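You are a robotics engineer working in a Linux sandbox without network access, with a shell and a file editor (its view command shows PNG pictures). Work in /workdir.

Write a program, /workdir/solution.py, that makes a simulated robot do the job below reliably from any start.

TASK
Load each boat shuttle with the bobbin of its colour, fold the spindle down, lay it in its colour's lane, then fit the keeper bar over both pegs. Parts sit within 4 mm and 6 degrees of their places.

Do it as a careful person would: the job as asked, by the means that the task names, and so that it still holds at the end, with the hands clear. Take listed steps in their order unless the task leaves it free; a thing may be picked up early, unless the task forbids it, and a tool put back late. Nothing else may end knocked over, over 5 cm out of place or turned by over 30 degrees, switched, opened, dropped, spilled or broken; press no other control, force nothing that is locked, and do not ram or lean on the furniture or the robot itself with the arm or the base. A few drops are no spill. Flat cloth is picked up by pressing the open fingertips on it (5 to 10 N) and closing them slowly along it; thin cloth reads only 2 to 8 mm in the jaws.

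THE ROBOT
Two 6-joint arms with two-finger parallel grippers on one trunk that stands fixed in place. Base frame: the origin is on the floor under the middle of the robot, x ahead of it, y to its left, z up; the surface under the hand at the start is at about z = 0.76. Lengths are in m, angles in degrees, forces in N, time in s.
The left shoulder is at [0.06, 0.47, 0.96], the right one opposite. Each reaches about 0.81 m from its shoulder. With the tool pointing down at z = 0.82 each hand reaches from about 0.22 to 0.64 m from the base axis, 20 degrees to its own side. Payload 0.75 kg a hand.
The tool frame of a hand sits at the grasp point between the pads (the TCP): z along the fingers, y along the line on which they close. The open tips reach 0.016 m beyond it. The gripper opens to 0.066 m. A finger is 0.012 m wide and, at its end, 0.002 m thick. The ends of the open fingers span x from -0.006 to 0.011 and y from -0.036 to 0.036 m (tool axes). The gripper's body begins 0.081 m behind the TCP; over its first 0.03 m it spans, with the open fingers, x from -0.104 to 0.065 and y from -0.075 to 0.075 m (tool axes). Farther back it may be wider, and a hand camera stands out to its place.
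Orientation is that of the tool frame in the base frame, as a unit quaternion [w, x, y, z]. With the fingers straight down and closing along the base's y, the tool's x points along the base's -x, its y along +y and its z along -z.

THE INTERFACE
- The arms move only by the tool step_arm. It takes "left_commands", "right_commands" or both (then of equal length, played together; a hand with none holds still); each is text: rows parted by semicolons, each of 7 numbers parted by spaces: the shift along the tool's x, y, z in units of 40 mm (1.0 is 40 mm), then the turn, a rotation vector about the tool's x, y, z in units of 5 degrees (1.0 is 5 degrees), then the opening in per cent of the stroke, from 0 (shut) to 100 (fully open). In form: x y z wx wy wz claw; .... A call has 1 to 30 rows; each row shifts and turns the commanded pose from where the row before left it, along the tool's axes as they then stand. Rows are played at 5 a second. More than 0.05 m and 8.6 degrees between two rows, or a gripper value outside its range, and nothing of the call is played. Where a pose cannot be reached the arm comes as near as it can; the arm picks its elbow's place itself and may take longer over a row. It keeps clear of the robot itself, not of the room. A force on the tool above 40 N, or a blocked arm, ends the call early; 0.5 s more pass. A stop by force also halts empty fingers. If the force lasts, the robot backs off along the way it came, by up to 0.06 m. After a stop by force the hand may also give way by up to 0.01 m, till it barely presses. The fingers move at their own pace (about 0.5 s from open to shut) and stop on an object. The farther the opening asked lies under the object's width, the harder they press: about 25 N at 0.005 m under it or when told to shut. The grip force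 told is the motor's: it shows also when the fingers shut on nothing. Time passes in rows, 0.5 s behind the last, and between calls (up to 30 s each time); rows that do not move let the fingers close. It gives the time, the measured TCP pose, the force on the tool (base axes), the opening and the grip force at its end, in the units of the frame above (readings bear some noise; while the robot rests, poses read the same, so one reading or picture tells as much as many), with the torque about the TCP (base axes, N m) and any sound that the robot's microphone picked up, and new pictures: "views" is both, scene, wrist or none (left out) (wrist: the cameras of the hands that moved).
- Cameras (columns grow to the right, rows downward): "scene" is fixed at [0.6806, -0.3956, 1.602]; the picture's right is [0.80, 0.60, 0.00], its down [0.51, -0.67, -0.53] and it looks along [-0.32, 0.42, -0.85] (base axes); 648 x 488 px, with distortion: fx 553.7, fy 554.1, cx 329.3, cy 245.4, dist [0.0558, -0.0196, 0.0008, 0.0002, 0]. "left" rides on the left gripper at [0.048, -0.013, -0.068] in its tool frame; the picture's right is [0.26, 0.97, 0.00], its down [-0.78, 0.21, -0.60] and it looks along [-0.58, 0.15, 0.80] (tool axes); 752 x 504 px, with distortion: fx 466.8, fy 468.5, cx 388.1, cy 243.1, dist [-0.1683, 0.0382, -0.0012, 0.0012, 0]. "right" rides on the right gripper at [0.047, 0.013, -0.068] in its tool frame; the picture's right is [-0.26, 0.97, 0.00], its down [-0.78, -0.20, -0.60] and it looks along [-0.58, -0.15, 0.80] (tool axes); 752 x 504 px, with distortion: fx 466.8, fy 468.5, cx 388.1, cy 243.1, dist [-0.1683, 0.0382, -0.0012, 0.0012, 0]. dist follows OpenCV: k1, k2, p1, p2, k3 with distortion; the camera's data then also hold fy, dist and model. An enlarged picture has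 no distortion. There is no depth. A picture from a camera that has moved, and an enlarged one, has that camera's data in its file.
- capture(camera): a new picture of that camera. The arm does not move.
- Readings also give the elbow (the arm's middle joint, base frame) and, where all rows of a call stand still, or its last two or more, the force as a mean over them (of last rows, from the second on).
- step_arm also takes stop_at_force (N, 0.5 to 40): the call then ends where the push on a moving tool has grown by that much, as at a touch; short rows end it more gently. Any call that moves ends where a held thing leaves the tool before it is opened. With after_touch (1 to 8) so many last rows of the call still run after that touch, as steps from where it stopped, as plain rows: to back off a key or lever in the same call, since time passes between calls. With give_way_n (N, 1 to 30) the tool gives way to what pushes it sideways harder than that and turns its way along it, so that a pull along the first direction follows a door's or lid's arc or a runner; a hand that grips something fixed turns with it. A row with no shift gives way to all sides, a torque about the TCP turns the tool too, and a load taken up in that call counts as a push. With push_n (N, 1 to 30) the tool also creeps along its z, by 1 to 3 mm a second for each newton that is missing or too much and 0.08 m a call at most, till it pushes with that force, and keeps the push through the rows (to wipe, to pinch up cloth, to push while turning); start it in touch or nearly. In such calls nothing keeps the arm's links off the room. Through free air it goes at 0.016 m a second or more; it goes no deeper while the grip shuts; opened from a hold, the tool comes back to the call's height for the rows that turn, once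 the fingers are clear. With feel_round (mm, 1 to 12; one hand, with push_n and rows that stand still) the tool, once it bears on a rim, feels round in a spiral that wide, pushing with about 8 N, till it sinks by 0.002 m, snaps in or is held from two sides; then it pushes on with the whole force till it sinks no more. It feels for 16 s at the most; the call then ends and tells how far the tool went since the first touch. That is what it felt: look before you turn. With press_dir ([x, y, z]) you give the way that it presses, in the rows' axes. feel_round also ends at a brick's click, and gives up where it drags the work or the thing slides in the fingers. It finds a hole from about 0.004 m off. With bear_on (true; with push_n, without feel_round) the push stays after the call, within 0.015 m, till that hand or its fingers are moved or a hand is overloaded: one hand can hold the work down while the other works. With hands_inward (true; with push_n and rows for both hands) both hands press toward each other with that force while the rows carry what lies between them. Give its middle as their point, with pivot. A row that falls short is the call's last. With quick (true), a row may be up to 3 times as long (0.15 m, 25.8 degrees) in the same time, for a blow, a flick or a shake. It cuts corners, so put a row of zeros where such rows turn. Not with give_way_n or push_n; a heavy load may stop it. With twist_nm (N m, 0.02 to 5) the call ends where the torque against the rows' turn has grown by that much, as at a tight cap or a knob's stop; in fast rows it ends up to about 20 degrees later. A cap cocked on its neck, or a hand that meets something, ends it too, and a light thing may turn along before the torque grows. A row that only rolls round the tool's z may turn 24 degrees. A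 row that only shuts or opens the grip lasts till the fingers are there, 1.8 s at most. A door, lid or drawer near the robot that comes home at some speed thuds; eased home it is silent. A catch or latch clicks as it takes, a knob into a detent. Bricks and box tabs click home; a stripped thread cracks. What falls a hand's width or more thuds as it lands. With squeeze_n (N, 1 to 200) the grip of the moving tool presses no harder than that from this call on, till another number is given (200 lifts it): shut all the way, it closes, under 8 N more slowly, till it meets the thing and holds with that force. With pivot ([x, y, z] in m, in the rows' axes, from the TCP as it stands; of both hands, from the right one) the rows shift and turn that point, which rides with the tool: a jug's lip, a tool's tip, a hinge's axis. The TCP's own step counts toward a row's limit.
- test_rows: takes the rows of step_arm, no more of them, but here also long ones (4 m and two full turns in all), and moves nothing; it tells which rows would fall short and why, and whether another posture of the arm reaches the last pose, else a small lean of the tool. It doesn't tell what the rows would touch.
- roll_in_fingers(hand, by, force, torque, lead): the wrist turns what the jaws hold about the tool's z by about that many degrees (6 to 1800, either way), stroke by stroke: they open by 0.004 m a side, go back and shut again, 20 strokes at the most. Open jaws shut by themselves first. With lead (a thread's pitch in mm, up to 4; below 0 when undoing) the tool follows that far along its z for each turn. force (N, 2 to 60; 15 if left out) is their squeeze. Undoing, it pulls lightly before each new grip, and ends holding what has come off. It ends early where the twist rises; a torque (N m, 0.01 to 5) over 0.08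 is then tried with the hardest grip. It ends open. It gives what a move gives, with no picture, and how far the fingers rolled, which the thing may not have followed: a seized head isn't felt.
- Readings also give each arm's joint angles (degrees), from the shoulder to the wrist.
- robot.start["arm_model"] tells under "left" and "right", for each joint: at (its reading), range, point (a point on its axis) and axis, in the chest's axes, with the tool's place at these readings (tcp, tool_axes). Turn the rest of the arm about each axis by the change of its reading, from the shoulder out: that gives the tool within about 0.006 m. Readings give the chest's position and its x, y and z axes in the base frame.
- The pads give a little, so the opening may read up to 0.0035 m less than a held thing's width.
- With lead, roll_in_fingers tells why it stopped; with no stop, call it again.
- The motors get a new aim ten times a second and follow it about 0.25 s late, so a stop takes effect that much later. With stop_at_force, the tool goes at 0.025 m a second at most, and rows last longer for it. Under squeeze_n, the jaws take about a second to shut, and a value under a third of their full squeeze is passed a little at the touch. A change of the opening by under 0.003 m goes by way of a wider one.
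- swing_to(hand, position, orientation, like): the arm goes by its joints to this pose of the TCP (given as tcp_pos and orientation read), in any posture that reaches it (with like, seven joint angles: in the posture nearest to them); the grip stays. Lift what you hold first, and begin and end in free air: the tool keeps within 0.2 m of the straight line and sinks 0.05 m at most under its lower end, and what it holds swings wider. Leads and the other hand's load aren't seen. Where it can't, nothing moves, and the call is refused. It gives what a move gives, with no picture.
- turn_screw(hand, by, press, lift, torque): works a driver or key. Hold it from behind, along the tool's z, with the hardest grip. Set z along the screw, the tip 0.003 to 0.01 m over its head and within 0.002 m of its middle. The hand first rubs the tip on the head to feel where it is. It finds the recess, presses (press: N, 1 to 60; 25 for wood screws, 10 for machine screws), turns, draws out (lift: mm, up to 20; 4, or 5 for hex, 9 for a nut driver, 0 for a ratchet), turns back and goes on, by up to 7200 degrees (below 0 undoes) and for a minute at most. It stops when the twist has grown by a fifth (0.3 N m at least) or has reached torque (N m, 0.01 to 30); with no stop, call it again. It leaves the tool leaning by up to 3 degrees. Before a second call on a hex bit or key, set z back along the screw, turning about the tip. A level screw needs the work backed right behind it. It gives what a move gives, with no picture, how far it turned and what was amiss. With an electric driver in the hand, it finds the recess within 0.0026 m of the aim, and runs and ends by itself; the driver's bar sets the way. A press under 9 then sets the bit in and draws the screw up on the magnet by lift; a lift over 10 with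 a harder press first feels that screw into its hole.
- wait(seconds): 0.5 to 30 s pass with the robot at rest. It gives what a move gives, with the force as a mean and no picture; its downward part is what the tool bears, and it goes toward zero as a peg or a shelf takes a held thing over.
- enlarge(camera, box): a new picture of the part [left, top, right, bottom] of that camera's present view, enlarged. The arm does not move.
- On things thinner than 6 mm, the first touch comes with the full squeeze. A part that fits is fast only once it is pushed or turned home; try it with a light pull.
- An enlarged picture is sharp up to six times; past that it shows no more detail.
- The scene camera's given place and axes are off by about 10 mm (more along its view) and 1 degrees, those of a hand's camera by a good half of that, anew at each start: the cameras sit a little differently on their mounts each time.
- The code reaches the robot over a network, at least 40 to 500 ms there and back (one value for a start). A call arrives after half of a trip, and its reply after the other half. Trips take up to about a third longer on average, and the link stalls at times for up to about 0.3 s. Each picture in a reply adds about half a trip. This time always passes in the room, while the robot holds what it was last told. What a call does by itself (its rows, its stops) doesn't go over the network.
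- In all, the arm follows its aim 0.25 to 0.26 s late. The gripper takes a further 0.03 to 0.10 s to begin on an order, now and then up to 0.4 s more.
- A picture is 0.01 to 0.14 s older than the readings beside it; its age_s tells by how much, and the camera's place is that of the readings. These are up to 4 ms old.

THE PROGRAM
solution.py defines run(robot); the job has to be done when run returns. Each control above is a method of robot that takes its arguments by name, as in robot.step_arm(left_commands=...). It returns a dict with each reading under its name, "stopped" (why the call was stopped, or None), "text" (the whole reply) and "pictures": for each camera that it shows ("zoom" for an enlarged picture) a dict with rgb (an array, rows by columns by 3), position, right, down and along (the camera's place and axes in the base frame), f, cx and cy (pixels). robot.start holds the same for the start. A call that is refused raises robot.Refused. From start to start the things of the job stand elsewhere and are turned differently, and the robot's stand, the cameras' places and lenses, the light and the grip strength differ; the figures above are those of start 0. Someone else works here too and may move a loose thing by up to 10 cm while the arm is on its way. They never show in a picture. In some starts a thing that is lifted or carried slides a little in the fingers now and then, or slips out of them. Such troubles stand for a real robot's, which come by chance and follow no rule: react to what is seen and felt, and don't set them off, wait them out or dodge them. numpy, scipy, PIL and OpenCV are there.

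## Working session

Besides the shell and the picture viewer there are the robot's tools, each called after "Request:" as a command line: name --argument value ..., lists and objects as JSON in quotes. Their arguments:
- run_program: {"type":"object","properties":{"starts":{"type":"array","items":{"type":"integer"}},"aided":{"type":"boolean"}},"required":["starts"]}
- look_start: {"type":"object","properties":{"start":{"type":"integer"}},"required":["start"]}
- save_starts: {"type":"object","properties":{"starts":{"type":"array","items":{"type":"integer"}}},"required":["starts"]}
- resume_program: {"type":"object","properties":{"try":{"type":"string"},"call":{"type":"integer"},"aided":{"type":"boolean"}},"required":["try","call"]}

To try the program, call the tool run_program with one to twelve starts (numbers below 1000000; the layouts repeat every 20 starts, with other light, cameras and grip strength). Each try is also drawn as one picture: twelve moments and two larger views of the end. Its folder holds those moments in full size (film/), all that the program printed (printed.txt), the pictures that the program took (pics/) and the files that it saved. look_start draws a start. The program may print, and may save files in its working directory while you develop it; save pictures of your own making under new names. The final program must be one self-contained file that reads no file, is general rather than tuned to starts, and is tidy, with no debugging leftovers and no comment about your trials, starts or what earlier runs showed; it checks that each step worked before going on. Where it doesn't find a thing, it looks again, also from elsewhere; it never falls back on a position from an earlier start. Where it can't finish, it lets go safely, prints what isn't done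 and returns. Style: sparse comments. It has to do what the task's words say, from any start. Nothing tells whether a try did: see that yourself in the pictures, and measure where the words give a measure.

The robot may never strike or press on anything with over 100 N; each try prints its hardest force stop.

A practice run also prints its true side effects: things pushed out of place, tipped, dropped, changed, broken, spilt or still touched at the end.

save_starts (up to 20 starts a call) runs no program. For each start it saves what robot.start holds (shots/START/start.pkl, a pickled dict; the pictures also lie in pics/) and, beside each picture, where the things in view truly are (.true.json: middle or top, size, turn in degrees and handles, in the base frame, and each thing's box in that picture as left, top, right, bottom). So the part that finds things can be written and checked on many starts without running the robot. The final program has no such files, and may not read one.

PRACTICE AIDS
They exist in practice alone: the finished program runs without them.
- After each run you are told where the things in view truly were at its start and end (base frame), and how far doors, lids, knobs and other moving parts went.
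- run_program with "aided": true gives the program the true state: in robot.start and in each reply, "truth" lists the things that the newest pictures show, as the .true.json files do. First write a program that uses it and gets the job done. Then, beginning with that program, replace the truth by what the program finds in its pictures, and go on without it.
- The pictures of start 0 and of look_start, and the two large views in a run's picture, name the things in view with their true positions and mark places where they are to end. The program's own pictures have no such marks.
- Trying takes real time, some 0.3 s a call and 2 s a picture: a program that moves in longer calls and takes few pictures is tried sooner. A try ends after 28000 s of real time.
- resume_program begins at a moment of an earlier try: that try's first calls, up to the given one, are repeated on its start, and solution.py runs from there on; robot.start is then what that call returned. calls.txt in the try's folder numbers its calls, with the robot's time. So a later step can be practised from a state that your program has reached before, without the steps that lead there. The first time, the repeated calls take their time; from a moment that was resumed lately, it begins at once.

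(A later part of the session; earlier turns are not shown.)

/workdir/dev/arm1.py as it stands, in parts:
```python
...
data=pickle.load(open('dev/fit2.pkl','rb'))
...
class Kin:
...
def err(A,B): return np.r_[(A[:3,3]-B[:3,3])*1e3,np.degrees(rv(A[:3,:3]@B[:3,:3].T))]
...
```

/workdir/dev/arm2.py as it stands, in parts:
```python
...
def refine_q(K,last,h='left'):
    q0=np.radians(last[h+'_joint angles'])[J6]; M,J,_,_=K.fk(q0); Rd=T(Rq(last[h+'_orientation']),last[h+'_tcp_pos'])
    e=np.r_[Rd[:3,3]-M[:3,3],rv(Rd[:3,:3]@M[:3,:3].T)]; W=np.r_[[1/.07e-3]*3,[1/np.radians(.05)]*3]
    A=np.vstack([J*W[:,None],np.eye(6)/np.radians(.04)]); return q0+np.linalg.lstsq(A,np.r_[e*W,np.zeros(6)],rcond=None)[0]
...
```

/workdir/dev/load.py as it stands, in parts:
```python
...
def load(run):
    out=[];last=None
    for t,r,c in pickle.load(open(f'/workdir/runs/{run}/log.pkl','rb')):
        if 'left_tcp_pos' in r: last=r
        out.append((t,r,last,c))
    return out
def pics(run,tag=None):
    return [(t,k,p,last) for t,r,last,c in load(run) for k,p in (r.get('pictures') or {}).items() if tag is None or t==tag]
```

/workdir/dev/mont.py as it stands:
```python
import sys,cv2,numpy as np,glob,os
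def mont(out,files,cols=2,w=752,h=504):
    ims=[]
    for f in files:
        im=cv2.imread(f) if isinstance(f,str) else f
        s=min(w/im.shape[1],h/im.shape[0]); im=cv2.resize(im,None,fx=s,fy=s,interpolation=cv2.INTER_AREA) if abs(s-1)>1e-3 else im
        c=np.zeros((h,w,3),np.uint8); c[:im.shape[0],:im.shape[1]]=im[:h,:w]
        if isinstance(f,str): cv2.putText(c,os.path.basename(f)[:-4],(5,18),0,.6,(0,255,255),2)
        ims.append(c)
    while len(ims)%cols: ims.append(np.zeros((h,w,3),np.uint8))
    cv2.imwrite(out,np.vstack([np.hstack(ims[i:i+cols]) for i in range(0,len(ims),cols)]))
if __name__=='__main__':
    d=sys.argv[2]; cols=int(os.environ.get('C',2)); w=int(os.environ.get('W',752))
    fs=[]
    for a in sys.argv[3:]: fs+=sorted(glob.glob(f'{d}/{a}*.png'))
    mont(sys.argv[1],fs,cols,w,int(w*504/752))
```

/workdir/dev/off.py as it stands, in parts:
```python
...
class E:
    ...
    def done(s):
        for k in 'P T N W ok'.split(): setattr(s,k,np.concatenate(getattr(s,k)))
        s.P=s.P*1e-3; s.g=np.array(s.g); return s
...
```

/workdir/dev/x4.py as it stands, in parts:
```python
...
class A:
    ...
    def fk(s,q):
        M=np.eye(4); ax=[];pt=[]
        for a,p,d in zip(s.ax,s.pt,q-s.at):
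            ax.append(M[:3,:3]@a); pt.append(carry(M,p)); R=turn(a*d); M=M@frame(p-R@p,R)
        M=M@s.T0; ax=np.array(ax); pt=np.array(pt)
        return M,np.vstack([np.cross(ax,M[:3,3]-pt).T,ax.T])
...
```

View /workdir/v/a.png

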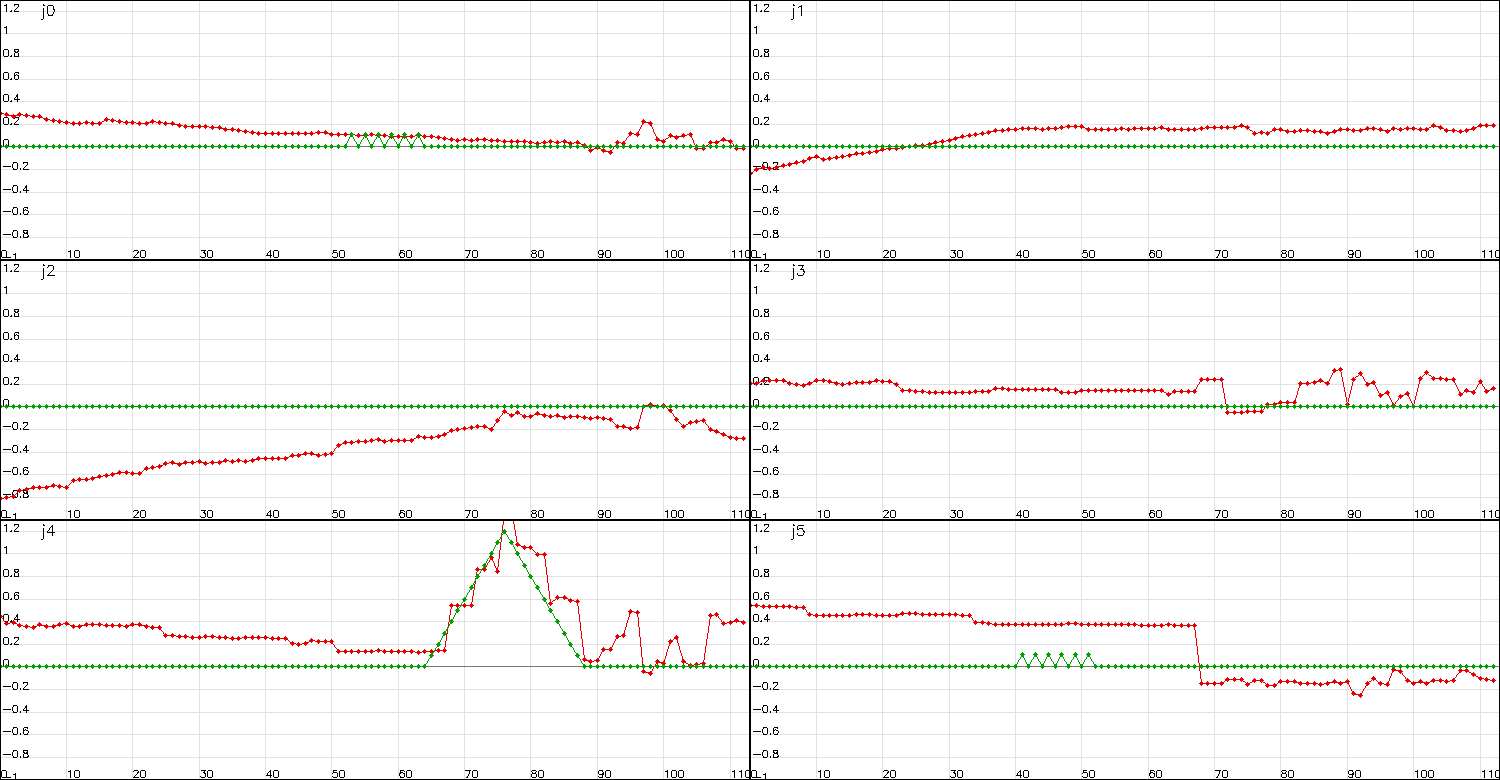

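```bash
cd /workdir
cat > dev/fing.py <<'EOF'
import sys; sys.path.insert(0,'dev')
from arm2 import *
from mont import mont
NOM={'left':T(Rv(np.radians([-31.14,-23.97,72.43])),[.0476,-.0128,-.0683])}
Mx=np.diag([1,-1,1,1.]); NOM['right']=Mx@NOM['left']@np.diag([-1,1,1,1.])
def calib(run):
    th,L=data[run]; K=Kin(load(run)[0][1]['arm_model']['left']); Q=[refine_q(K,l[2]) for l in L]
    def res(x):
        return np.r_[np.concatenate([err(l[3]@inv(NOM['left']@D(np.r_[x[6:9]*1e-3,np.radians(x[9:12])])),T(p=x[12:]*1e-3)@K.fk(q+np.radians(x[:6]))[0])/[.15,.15,.15,.035,.035,.035] for q,l in zip(Q,L)]),x/np.r_[[3]*6,[8]*3,[1]*3,[10]*3]]
    x=least_squares(res,np.zeros(15),loss='cauchy').x; print(run,x.round(2)); return NOM['left']@D(np.r_[x[6:9]*1e-3,np.radians(x[9:12])])
F=dict(xa=5,ka=.3,xo=5,ko=.3,t0=1.5,kt=.33,xb=-5,kb=.25,zt=16,y0=0,ya=0,yb=0)
def fedges(w,eye,f):
    e=E()
    for s in(1,-1):
        y=w/2+f['y0']; L=lambda x0,k,t0,kt,d:(x0+k*d,s*(y+t0+kt*d),16-d)
        e.add(*seg(L(f['xo'],f['ko'],f['t0'],f['kt'],2),L(f['xo'],f['ko'],f['t0'],f['kt'],28),14,(1,s,1)),'lum','out',sg=-1)
        inner=s*eye[1]<y-1.5
        e.add(*seg(L(f['xb'],-f['kb'],0,f['yb'],2),L(f['xb'],-f['kb'],0,f['yb'],45),14,(0,-s,0)),'lum','far',inner,sg=-1)
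        e.add(*seg(L(f['xa'],f['ka'],0,f['ya'],2),L(f['xa'],f['ka'],0,f['ya'],28),10,(0,-s,0)),'lum','near',s*eye[1]>y+1.5,sg=-1)
        e.add(*seg((f['xb']+1.5,s*y,f['zt']),(f['xa']-1.5,s*y,f['zt']),5,(0,-s,0)),'lum','tip',s*eye[1]<y-8,sg=-1)
    return e.done()
def draw(cam,M,e):
    im=np.ascontiguousarray((cam.rgb**.6*255).astype('u1')[:,:,::-1])
    for u,v in cam.px(tf(M,e.P[e.ok])): cv2.circle(im,(int(round(u)),int(round(v))),2,(0,0,255),-1)
    return im
if __name__=='__main__':
    S=[]; MT={}
    for run in data:
        MT[run]=calib(run)
        for t,k,p,last in pics(run,'finger'):
            if k=='left': S.append((run,Cam(p),last['left_grip_width']*1e3))
    pickle.dump((S,MT),open('dev/fing.pkl','wb'))
    mont('v/a.png',[draw(c,inv(MT[r]),fedges(w,MT[r][:3,3]*1e3,F)) for r,c,w in [S[i] for i in(0,2,4,6,8,10)]],3,500,335)
EOF
python3 dev/fing.py
```

```text
003_start0 [ 0.17  0.25 -0.23 -0.85  2.22  1.7  -2.19  1.76 -3.69 -0.55  0.04 -0.12  5.87 -0.83  0.76]
003_start5 [-0.46  0.17 -0.32  1.07 -1.12 -0.38 14.89  0.43  3.31  0.06  0.03  0.01 -5.92  0.49  1.16]
003_start9 [  1.23   0.26  -0.41  -3.38   4.02  -2.98   6.12  -4.37 -10.94  -0.05  -0.23  -0.02  11.79  -1.82  -0.55]
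```

View /workdir/v/a.png

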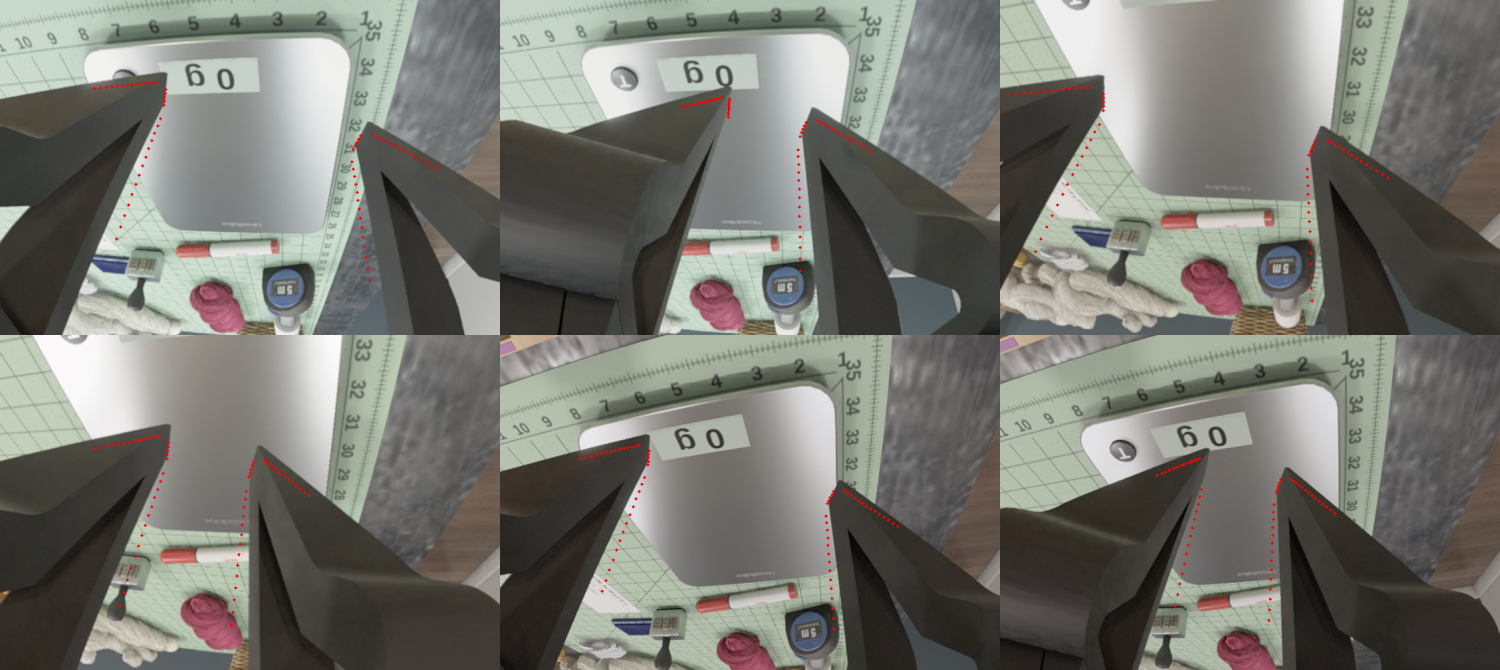

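```bash
cd /workdir && ls -la . dev runs && cat dev/p1_base.py
```

```text
.:
total 40
drwxr-xr-x  8 agent agent 4096 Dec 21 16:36 .
drwxr-xr-x 22 root  root  4096 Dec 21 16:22 ..
drwxr-xr-x  2 agent agent 4096 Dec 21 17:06 dev
drwxr-xr-x  2 agent agent 4096 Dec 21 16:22 pics
drwxr-xr-x  8 agent agent 4096 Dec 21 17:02 runs
drwxr-xr-x 22 agent agent 4096 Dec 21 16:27 shots
-rw-r--r--  1 agent agent 3942 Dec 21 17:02 solution.py
drwxr-xr-x  3 agent agent 4096 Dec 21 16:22 start0
drwxr-xr-x  2 agent agent 4096 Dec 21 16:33 v

dev:
total 267552
drwxr-xr-x 2 agent agent      4096 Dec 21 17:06 .
drwxr-xr-x 8 agent agent      4096 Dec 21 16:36 ..
-rw-r--r-- 1 agent agent      1390 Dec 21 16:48 arm1.py
-rw-r--r-- 1 agent agent      2019 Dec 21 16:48 arm2.py
-rw-r--r-- 1 agent agent       932 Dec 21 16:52 arm3.py
-rw-r--r-- 1 agent agent       495 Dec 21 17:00 ctl.py
-rw-r--r-- 1 agent agent  54582943 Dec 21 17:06 fing.pkl
-rw-r--r-- 1 agent agent      2064 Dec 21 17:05 fing.py
-rw-r--r-- 1 agent agent 109643560 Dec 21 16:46 fit1.pkl
-rw-r--r-- 1 agent agent 109643560 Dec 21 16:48 fit2.pkl
-rw-r--r-- 1 agent agent      6032 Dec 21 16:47 geo.pkl
-rw-r--r-- 1 agent agent       747 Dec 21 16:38 hsv.py
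-rw-r--r-- 1 agent agent       370 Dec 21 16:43 load.py
-rw-r--r-- 1 agent agent       871 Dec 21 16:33 mont.py
-rw-r--r-- 1 agent agent      6745 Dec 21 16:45 off.py
-rw-r--r-- 1 agent agent      3274 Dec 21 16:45 off1.py
-rw-r--r-- 1 agent agent      2870 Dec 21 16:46 off2.py
-rw-r--r-- 1 agent agent      1562 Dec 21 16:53 p1_base.py
-rw-r--r-- 1 agent agent      1258 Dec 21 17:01 plot.py
-rw-r--r-- 1 agent agent      1137 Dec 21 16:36 rect.py
-rw-r--r-- 1 agent agent      1546 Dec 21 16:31 x1.py
-rw-r--r-- 1 agent agent      1462 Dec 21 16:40 x2.py
-rw-r--r-- 1 agent agent      3205 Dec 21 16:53 x3.py
-rw-r--r-- 1 agent agent      2380 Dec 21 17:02 x4.py
-rw-r--r-- 1 agent agent      2915 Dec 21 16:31 xlib.py

runs:
total 32
drwxr-xr-x 8 agent agent 4096 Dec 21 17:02 .
drwxr-xr-x 8 agent agent 4096 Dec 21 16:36 ..
drwxr-xr-x 4 agent agent 4096 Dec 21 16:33 002_start0
drwxr-xr-x 4 agent agent 4096 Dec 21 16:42 003_start0
drwxr-xr-x 4 agent agent 4096 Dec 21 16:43 003_start5
drwxr-xr-x 4 agent agent 4096 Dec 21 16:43 003_start9
drwxr-xr-x 4 agent agent 4096 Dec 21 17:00 004_start0
drwxr-xr-x 4 agent agent 4096 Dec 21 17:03 005_start0
"""Loads three boat shuttles, lays them in their lanes and fits the keeper bar."""
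import itertools

import cv2
import numpy as np
from scipy.ndimage import gaussian_filter1d
from scipy.spatial.transform import Rotation

MM = 1e-3
DEG = np.pi / 180
TABLE = 0.76
X, Y, Z = np.eye(3)


# ---------------------------------------------------------------- geometry

def turn(vector):
    return cv2.Rodrigues(np.asarray(vector, float))[0]


def turn_vector(rotation):
    return Rotation.from_matrix(rotation).as_rotvec()


def frame(position=(0, 0, 0), rotation=np.eye(3)):
    pose = np.eye(4)
    pose[:3, :3], pose[:3, 3] = rotation, position
    return pose


def spin(vector):
    return frame(rotation=turn(vector))


def twist(six):
    return frame(six[:3], turn(six[3:]))


def inverse(pose):
    return frame(-pose[:3, :3].T @ pose[:3, 3], pose[:3, :3].T)


def carry(pose, points):
    return np.asarray(points) @ pose[:3, :3].T + pose[:3, 3]


def gap(goal, pose):
    """Shift and turn, in the base axes, that lead from pose to goal."""
    return np.r_[goal[:3, 3] - pose[:3, 3], turn_vector(goal[:3, :3] @ pose[:3, :3].T)]


def raised(pose, height):
    return frame(Z * height) @ pose


def unit(vectors):
    return vectors / (np.linalg.norm(vectors, axis=-1, keepdims=True) + 1e-12)


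def heading(vector):
    return np.arctan2(vector[1], vector[0])


def pointing(azimuth, tilt=0.0):
    """Tool axes for fingers that point down and lean by tilt towards the azimuth."""
    return turn(Z * azimuth) @ turn(-Y * tilt) @ np.diag([-1.0, 1.0, -1.0])
```

```bash
cd /workdir && cat dev/off.py && cat dev/x3.py
```

```text
"""offline geometry calibration: parametric edge models"""
import numpy as np, cv2, json, sys
from scipy.spatial.transform import Rotation as Ro
from scipy.ndimage import gaussian_filter1d
np.set_printoptions(precision=3,suppress=True,linewidth=200)
def Rv(v): return cv2.Rodrigues(np.asarray(v,float))[0]
def rv(R): return Ro.from_matrix(R).as_rotvec()
def Rq(q): return Ro.from_quat(q,scalar_first=True).as_matrix()
def T(R=np.eye(3),p=(0,0,0)):
    M=np.eye(4); M[:3,:3]=R; M[:3,3]=p; return M
def D(x): return T(Rv(x[3:]),x[:3])
def tf(M,P): return P@M[:3,:3].T+M[:3,3]
inv=np.linalg.inv
def unit(v): return v/np.linalg.norm(v,axis=-1,keepdims=True)
class Cam:
    def __init__(s,p):
        s.rgb=p['rgb'].astype('f4')/255; s.f=np.array([p['f'],p.get('fy',p['f'])]); s.c=np.array([p['cx'],p['cy']])
        s.d=p.get('dist',np.zeros(5)); R=np.stack([p['right'],p['down'],p['along']],1); u,_,v=np.linalg.svd(R)
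        s.read=T(u@v,p['position']); s.H,s.W=s.rgb.shape[:2]
    def px(s,P):
        z=np.maximum(P[...,2],1e-3); x=np.clip(P[...,0]/z,-2,2); y=np.clip(P[...,1]/z,-2,2); r=x*x+y*y; k1,k2,p1,p2,k3=s.d
        g=1+r*(k1+r*(k2+r*k3))
        return np.stack([x*g+2*p1*x*y+p2*(r+2*x*x),y*g+p1*(r+2*y*y)+2*p2*x*y],-1)*s.f+s.c+OFF
OFF=np.zeros(2)
CH={'teal':(-1,.5,.5),'purple':(.4,-1,.6),'yellow':(.3,.7,-1),'lum':(.33,.34,.33),'warm':(1.3,.2,-1),'white':(.1,.1,.8),'any':(0,0,0)}
class E:
    def __init__(s): s.P=[];s.T=[];s.N=[];s.W=[];s.g=[];s.ok=[]
    def add(s,P,T_,N,ch,g,ok=True,sg=1):
        n=len(P); s.P.append(P); s.T.append(np.broadcast_to(T_,(n,3))); s.N.append(np.broadcast_to(N,(n,3)))
        s.W.append(np.broadcast_to(np.array(CH[ch])*sg,(n,3))); s.g+= [g]*n; s.ok.append(np.broadcast_to(ok,(n,)))
    def done(s):
        for k in 'P T N W ok'.split(): setattr(s,k,np.concatenate(getattr(s,k)))
        s.P=s.P*1e-3; s.g=np.array(s.g); return s
def circ(c,r,n):
    a=np.arange(n)*2*np.pi/n; N=np.stack([np.cos(a),np.sin(a),0*a],1); return np.array(c)+N*r,np.cross([0,0,1],N),N
def seg(a,b,n,N):
    a=np.array(a,float);b=np.array(b,float); return a+(np.arange(n)[:,None]+.5)/n*(b-a),np.tile(unit(b-a),(n,1)),np.tile(np.array(N,float),(n,1))
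def rect(c,hx,hy,nx,ny,m=1.5):
    x,y,z=c; S=[seg((x-hx+m,y+s*hy,z),(x+hx-m,y+s*hy,z),nx,(0,s,0)) for s in(1,-1)]+[seg((x+s*hx,y-hy+m,z),(x+s*hx,y+hy-m,z),ny,(s,0,0)) for s in(1,-1)]
    return [np.concatenate(k) for k in zip(*S)]
def facing(P,N,eye): return (unit(eye-P)*N).sum(1)
def fillet(P,T_,N,r,eye):
    C=P-N*r-[0,0,r]; m=unit(np.cross(T_,eye-C)); m*=np.sign((m*N).sum(1))[:,None]; return C+m*r
def rod(e,a,b,r,n,eye,ch,g):
    P,T_,_=seg(a,b,n,(0,0,0)); v=eye-P; v-=T_*(v*T_).sum(1)[:,None]; d=np.linalg.norm(v,axis=1)[:,None]; v/=d
    for s in(1,-1):
        m=s*np.cross(T_,v); k=np.clip(r/d,0,.99); e.add(P+r*(m*np.sqrt(1-k*k)+v*k),T_,m,ch,g)
G=dict(s_dx=74,s_dr=8.3,s_dz=26.2,s_c0=-60,s_c1=50,s_cw=14,s_z=26,s_w=18,s_w1=17.6,s_w2=15.3,s_w3=11.2,s_w4=5.8,s_f=1,s_hx=-52,s_sr=2,s_top=112,
 r_z=16,r_p=56,r_sw=18,r_s0=97.5,r_s1=102.5,r_sz=16.2,r_pw=19,r_pl=96,r_fz=5,r_fw=19,r_hx=110,r_hy=104,r_f=1,r_px=97,r_pr=7.5,r_qr=4,r_sh=39,r_tz=59,
 b_r=10.5,b_z=84,b_tr=9.7,b_yr=10,b_fl=3,b_h=3,b_hz=82.5,k_w=10,k_l=110,k_z=14,k_hx=97,k_hr=5.2,k_f=1)
def shuttle(col,eye,g):
    e=E()
    for s in(1,-1): e.add(*circ((s*g['s_dx'],0,g['s_dz']),g['s_dr'],24),col,'dot')
    e.add(*rect(((g['s_c0']+g['s_c1'])/2,0,g['s_z']),(g['s_c1']-g['s_c0'])/2,g['s_cw'],24,8),'lum','cav',sg=-1)
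    xs=np.array([-91,-83,-75,-66,-55,55,66,75,83,91]); ws=np.array([g[k] for k in 's_w4 s_w3 s_w2 s_w1 s_w s_w s_w1 s_w2 s_w3 s_w4'.split()])
    from scipy.interpolate import PchipInterpolator
    f=PchipInterpolator(xs,ws); x=np.arange(-90,91,4.)
    for s in(1,-1):
        P=np.stack([x,s*f(x),0*x+g['s_z']],1); T_=unit(np.stack([1+0*x,s*f(x,1),0*x],1)); N=s*np.cross([0,0,1],T_)
        e.add(fillet(P,T_,N,g['s_f'],eye),T_,N,'warm','out',facing(P,N,eye)<-.03)
    rod(e,(g['s_hx'],0,35),(g['s_hx'],0,105),g['s_sr'],16,eye,'any','spin')
    return e.done()
def rack(col,eye,g):
    e=E()
    for i,c in enumerate(['purple','yellow','teal']):
        x=(i-1)*g['r_p']
        for s in(1,-1): e.add(*rect((x,s*(g['r_s0']+g['r_s1'])/2,g['r_sz']),g['r_sw'],(g['r_s1']-g['r_s0'])/2,6,1),c,'stripe')
        P,T_,N=rect((x,0,g['r_z']),g['r_pw'],g['r_pl'],6,24,3); f=facing(P,N,eye)
        e.add(P,T_,N,c,'near',f>.03); e.add(P,T_,N,'lum','far',f<-.2,sg=-1)
        P,T_,N=rect((x,0,g['r_fz']),g['r_fw'],g['r_pl']+g['r_fw']-g['r_pw'],4,20,10); e.add(P,T_,N,c,'floor',facing(P,N,eye)<-.1)
    P,T_,N=rect((0,0,g['r_z']),g['r_hx'],g['r_hy'],28,28,7); e.add(fillet(P,T_,N,g['r_f'],eye),T_,N,'warm','out',facing(P,N,eye)<-.03)
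    for s in(1,-1):
        rod(e,(s*g['r_px'],0,18),(s*g['r_px'],0,36),g['r_pr'],5,eye,'any','peg'); rod(e,(s*g['r_px'],0,44),(s*g['r_px'],0,57),g['r_qr'],4,eye,'any','pin')
    return e.done()
def bar(col,eye,g):
    e=E()
    for s in(1,-1): e.add(*circ((s*g['k_hx'],0,g['k_z']),g['k_hr'],16),'lum','hole',sg=-1)
    P,T_,N=rect((0,0,g['k_z']),g['k_l'],g['k_w'],40,4,4); f=facing(P,N,eye)
    e.add(fillet(P,T_,N,g['k_f'],eye),T_,N,'warm','out',f<-.03); e.add(P-N*.3*g['k_f']-[0,0,.3*g['k_f']],T_,N,'lum','nr',f>.1)
    return e.done()
def bobbin(col,eye,g):
    e=E(); rod(e,(0,0,8),(0,0,76),g['b_yr'],16,eye,col,'yarn')
    P,T_,N=circ((0,0,g['b_z']),g['b_r'],32); f=facing(P,N,eye); e.add(fillet(P,T_,N,g['b_r']-g['b_tr'],eye),T_,N,'white','top',f<-.05)
    P,T_,N=circ((0,0,g['b_z']-g['b_fl']),g['b_r'],32); e.add(P,T_,N,col,'neck',f>.1,sg=-1)
    P,T_,N=circ((0,0,g['b_fl']),g['b_yr'],32); e.add(P,T_,N,col,'foot',facing(P,N,eye)>.1)
    e.add(*circ((0,0,g['b_hz']),g['b_h'],12),'white','hole',sg=-1)
    return e.done()
def measure(cam,M,e,reach):
    P=tf(M,e.P); uv=cam.px(P); t=unit(cam.px(P+1e-4*e.T@M[:3,:3].T)-uv+1e-12); n=t[:,::-1]*[1,-1]
    n*=np.sign(((cam.px(P+1e-4*e.N@M[:3,:3].T)-uv)*n).sum(1)+1e-12)[:,None]
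    s=np.arange(-reach-3,reach+3.01,.5); k=np.arange(-2,3)
    q=(uv[:,None,None]+s[None,:,None,None]*n[:,None,None]+k[None,None,:,None]*t[:,None,None]).astype('f4')
    pr=cv2.remap(cam.rgb,q.reshape(len(P),-1,2),None,cv2.INTER_CUBIC).reshape(len(P),len(s),len(k),3).mean(2)
    gr=-gaussian_filter1d(pr,1.6,axis=1,order=1)*2
    sc=np.where(np.abs(e.W).sum(1)[:,None]>0,(gr*e.W[:,None]).sum(2),np.linalg.norm(gr,axis=2)*.58)
    pk=(sc>=np.roll(sc,1,1))&(sc>np.roll(sc,-1,1))&(np.abs(s)<=reach)
    i=np.argmax(np.where(pk,sc*np.exp(-.5*(s/(reach*.8))**2),-1),1).clip(1,len(s)-2); a=np.arange(len(P))
    l,c,r=sc[a,i-1],sc[a,i],sc[a,i+1]; off=s[i]+.25*(l-r)/np.minimum(l-2*c+r,-1e-9)
    vis=e.ok&(uv>4).all(1)&(uv[:,0]<cam.W-5)&(uv[:,1]<cam.H-5)&(P[:,2]>.01)
    good=vis&pk[a,i]&(c>.012)
    return uv+off[:,None]*n,n,good,vis
import pickle
J6=[0,1,3,4,5,6]
class A:
    def __init__(s,robot,h):
        s.r=robot;s.h=h;m=robot.start['arm_model'][h]
        s.at=np.radians(m['at'])[J6]; s.ax=unit(np.array(m['axis'])[J6]); s.pt=np.array(m['point'])[J6]+[0,0,.96]
        u,_,v=np.linalg.svd(np.array(m['tool_axes']).T); s.T0=frame(np.array(m['tcp'])+[0,0,.96],u@v)
        s.aim=s.at.copy(); s.q=s.at.copy(); s.log=[]
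    def fk(s,q):
        M=np.eye(4); ax=[];pt=[]
        for a,p,d in zip(s.ax,s.pt,q-s.at):
            ax.append(M[:3,:3]@a); pt.append(carry(M,p)); R=turn(a*d); M=M@frame(p-R@p,R)
        M=M@s.T0; ax=np.array(ax); pt=np.array(pt)
        return M,np.vstack([np.cross(ax,M[:3,3]-pt).T,ax.T])
    def ik(s,M,q):
        for i in range(25):
            F,J=s.fk(q); d=np.linalg.solve(J,gap(M,F)); q=q+d/max(1,np.abs(d).max()/.3)
        return q
    def play(s,qs,tag=''):
        P=s.fk(s.aim)[0]; rows=[]
        for q in qs:
            F=s.fk(q)[0]; d=inverse(P)@F; P=F
            rows.append(' '.join('%.5f'%x for x in [*(d[:3,3]/.04),*(turn_vector(d[:3,:3])/DEG/5),100]))
        r=s.r.step_arm(**{s.h+'_commands':';'.join(rows)},views='none'); h=s.h
        q0=np.radians(r[h+'_joint angles'])[J6]; M,J=s.fk(q0); Rd=frame(r[h+'_tcp_pos'],Rotation.from_quat(r[h+'_orientation'],scalar_first=True).as_matrix())
        W=np.r_[[1/.07e-3]*3,[1/np.radians(.05)]*3]
        q=q0+np.linalg.lstsq(np.vstack([J*W[:,None],np.eye(6)/np.radians(.04)]),np.r_[gap(Rd,M)*W,np.zeros(6)],rcond=None)[0]
        s.log.append((tag,s.aim,s.q,np.array(qs),q,r[h+'_contact_force'])); s.aim=qs[-1]; s.q=q
    def move(s,q,tag='move',rate=3):
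        n=int(np.abs(q-s.aim).max()/DEG/rate)+1; s.play([s.aim+(q-s.aim)*(i+1)/n for i in range(n)],tag)
def run(robot):
    a=A(robot,'left'); rng=np.random.default_rng(0); res=[]
    d=np.array([.35,.6,.48,.35,.3,.4])*DEG; b=np.array([0,0,-.22,0,.08,0])*DEG
    for pos,R in [([.41,.1,.87],pointing(0,5*DEG)),([.45,.33,.93],pointing(-.3,40*DEG))]:
        q0=a.ik(frame(pos,R),a.q); a.move(q0)
        for meth in ['int','play','osc','osc2','pulse']:
            for k in range(6):
                goal=frame(pos+rng.normal(0,.004,3),turn(rng.normal(0,.01,3))@R); qg=a.ik(goal,q0); E=[]; c=qg+b
                a.move(qg+b,'first')
                for it in range(6):
                    e=qg-a.q
                    if meth=='int': a.play([a.aim+e],meth)
                    if meth=='play':
                        big=np.abs(e)>np.array([.04,.04,.04,.1,.08,.12])*DEG
                        a.play([qg+b+big*np.sign(e)*d*.85],meth)
                    if meth.startswith('osc'):
                        if it: c=c+e*.6
                        amp=[2.4,2.1,1.8,1.6,1.4,1.2,1.,.8,.6,.4] if meth=='osc' else np.linspace(2,.5,20)
                        a.play([c+d*x*(-1)**i for i,x in enumerate(amp)]+[c],meth)
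                    if meth=='pulse':
                        big=np.abs(e)>np.array([.04,.04,.04,.1,.08,.12])*DEG
                        a.play([a.q+b+big*(np.sign(e)*d*1.2+e),qg+b],meth)
                    g=gap(goal,a.fk(a.q)[0]); E.append(np.r_[g[:3]/MM,g[3:]/DEG])
                res.append((meth,np.array(E)))
    pickle.dump((a.log,res),open('ctl.pkl','wb'))
```

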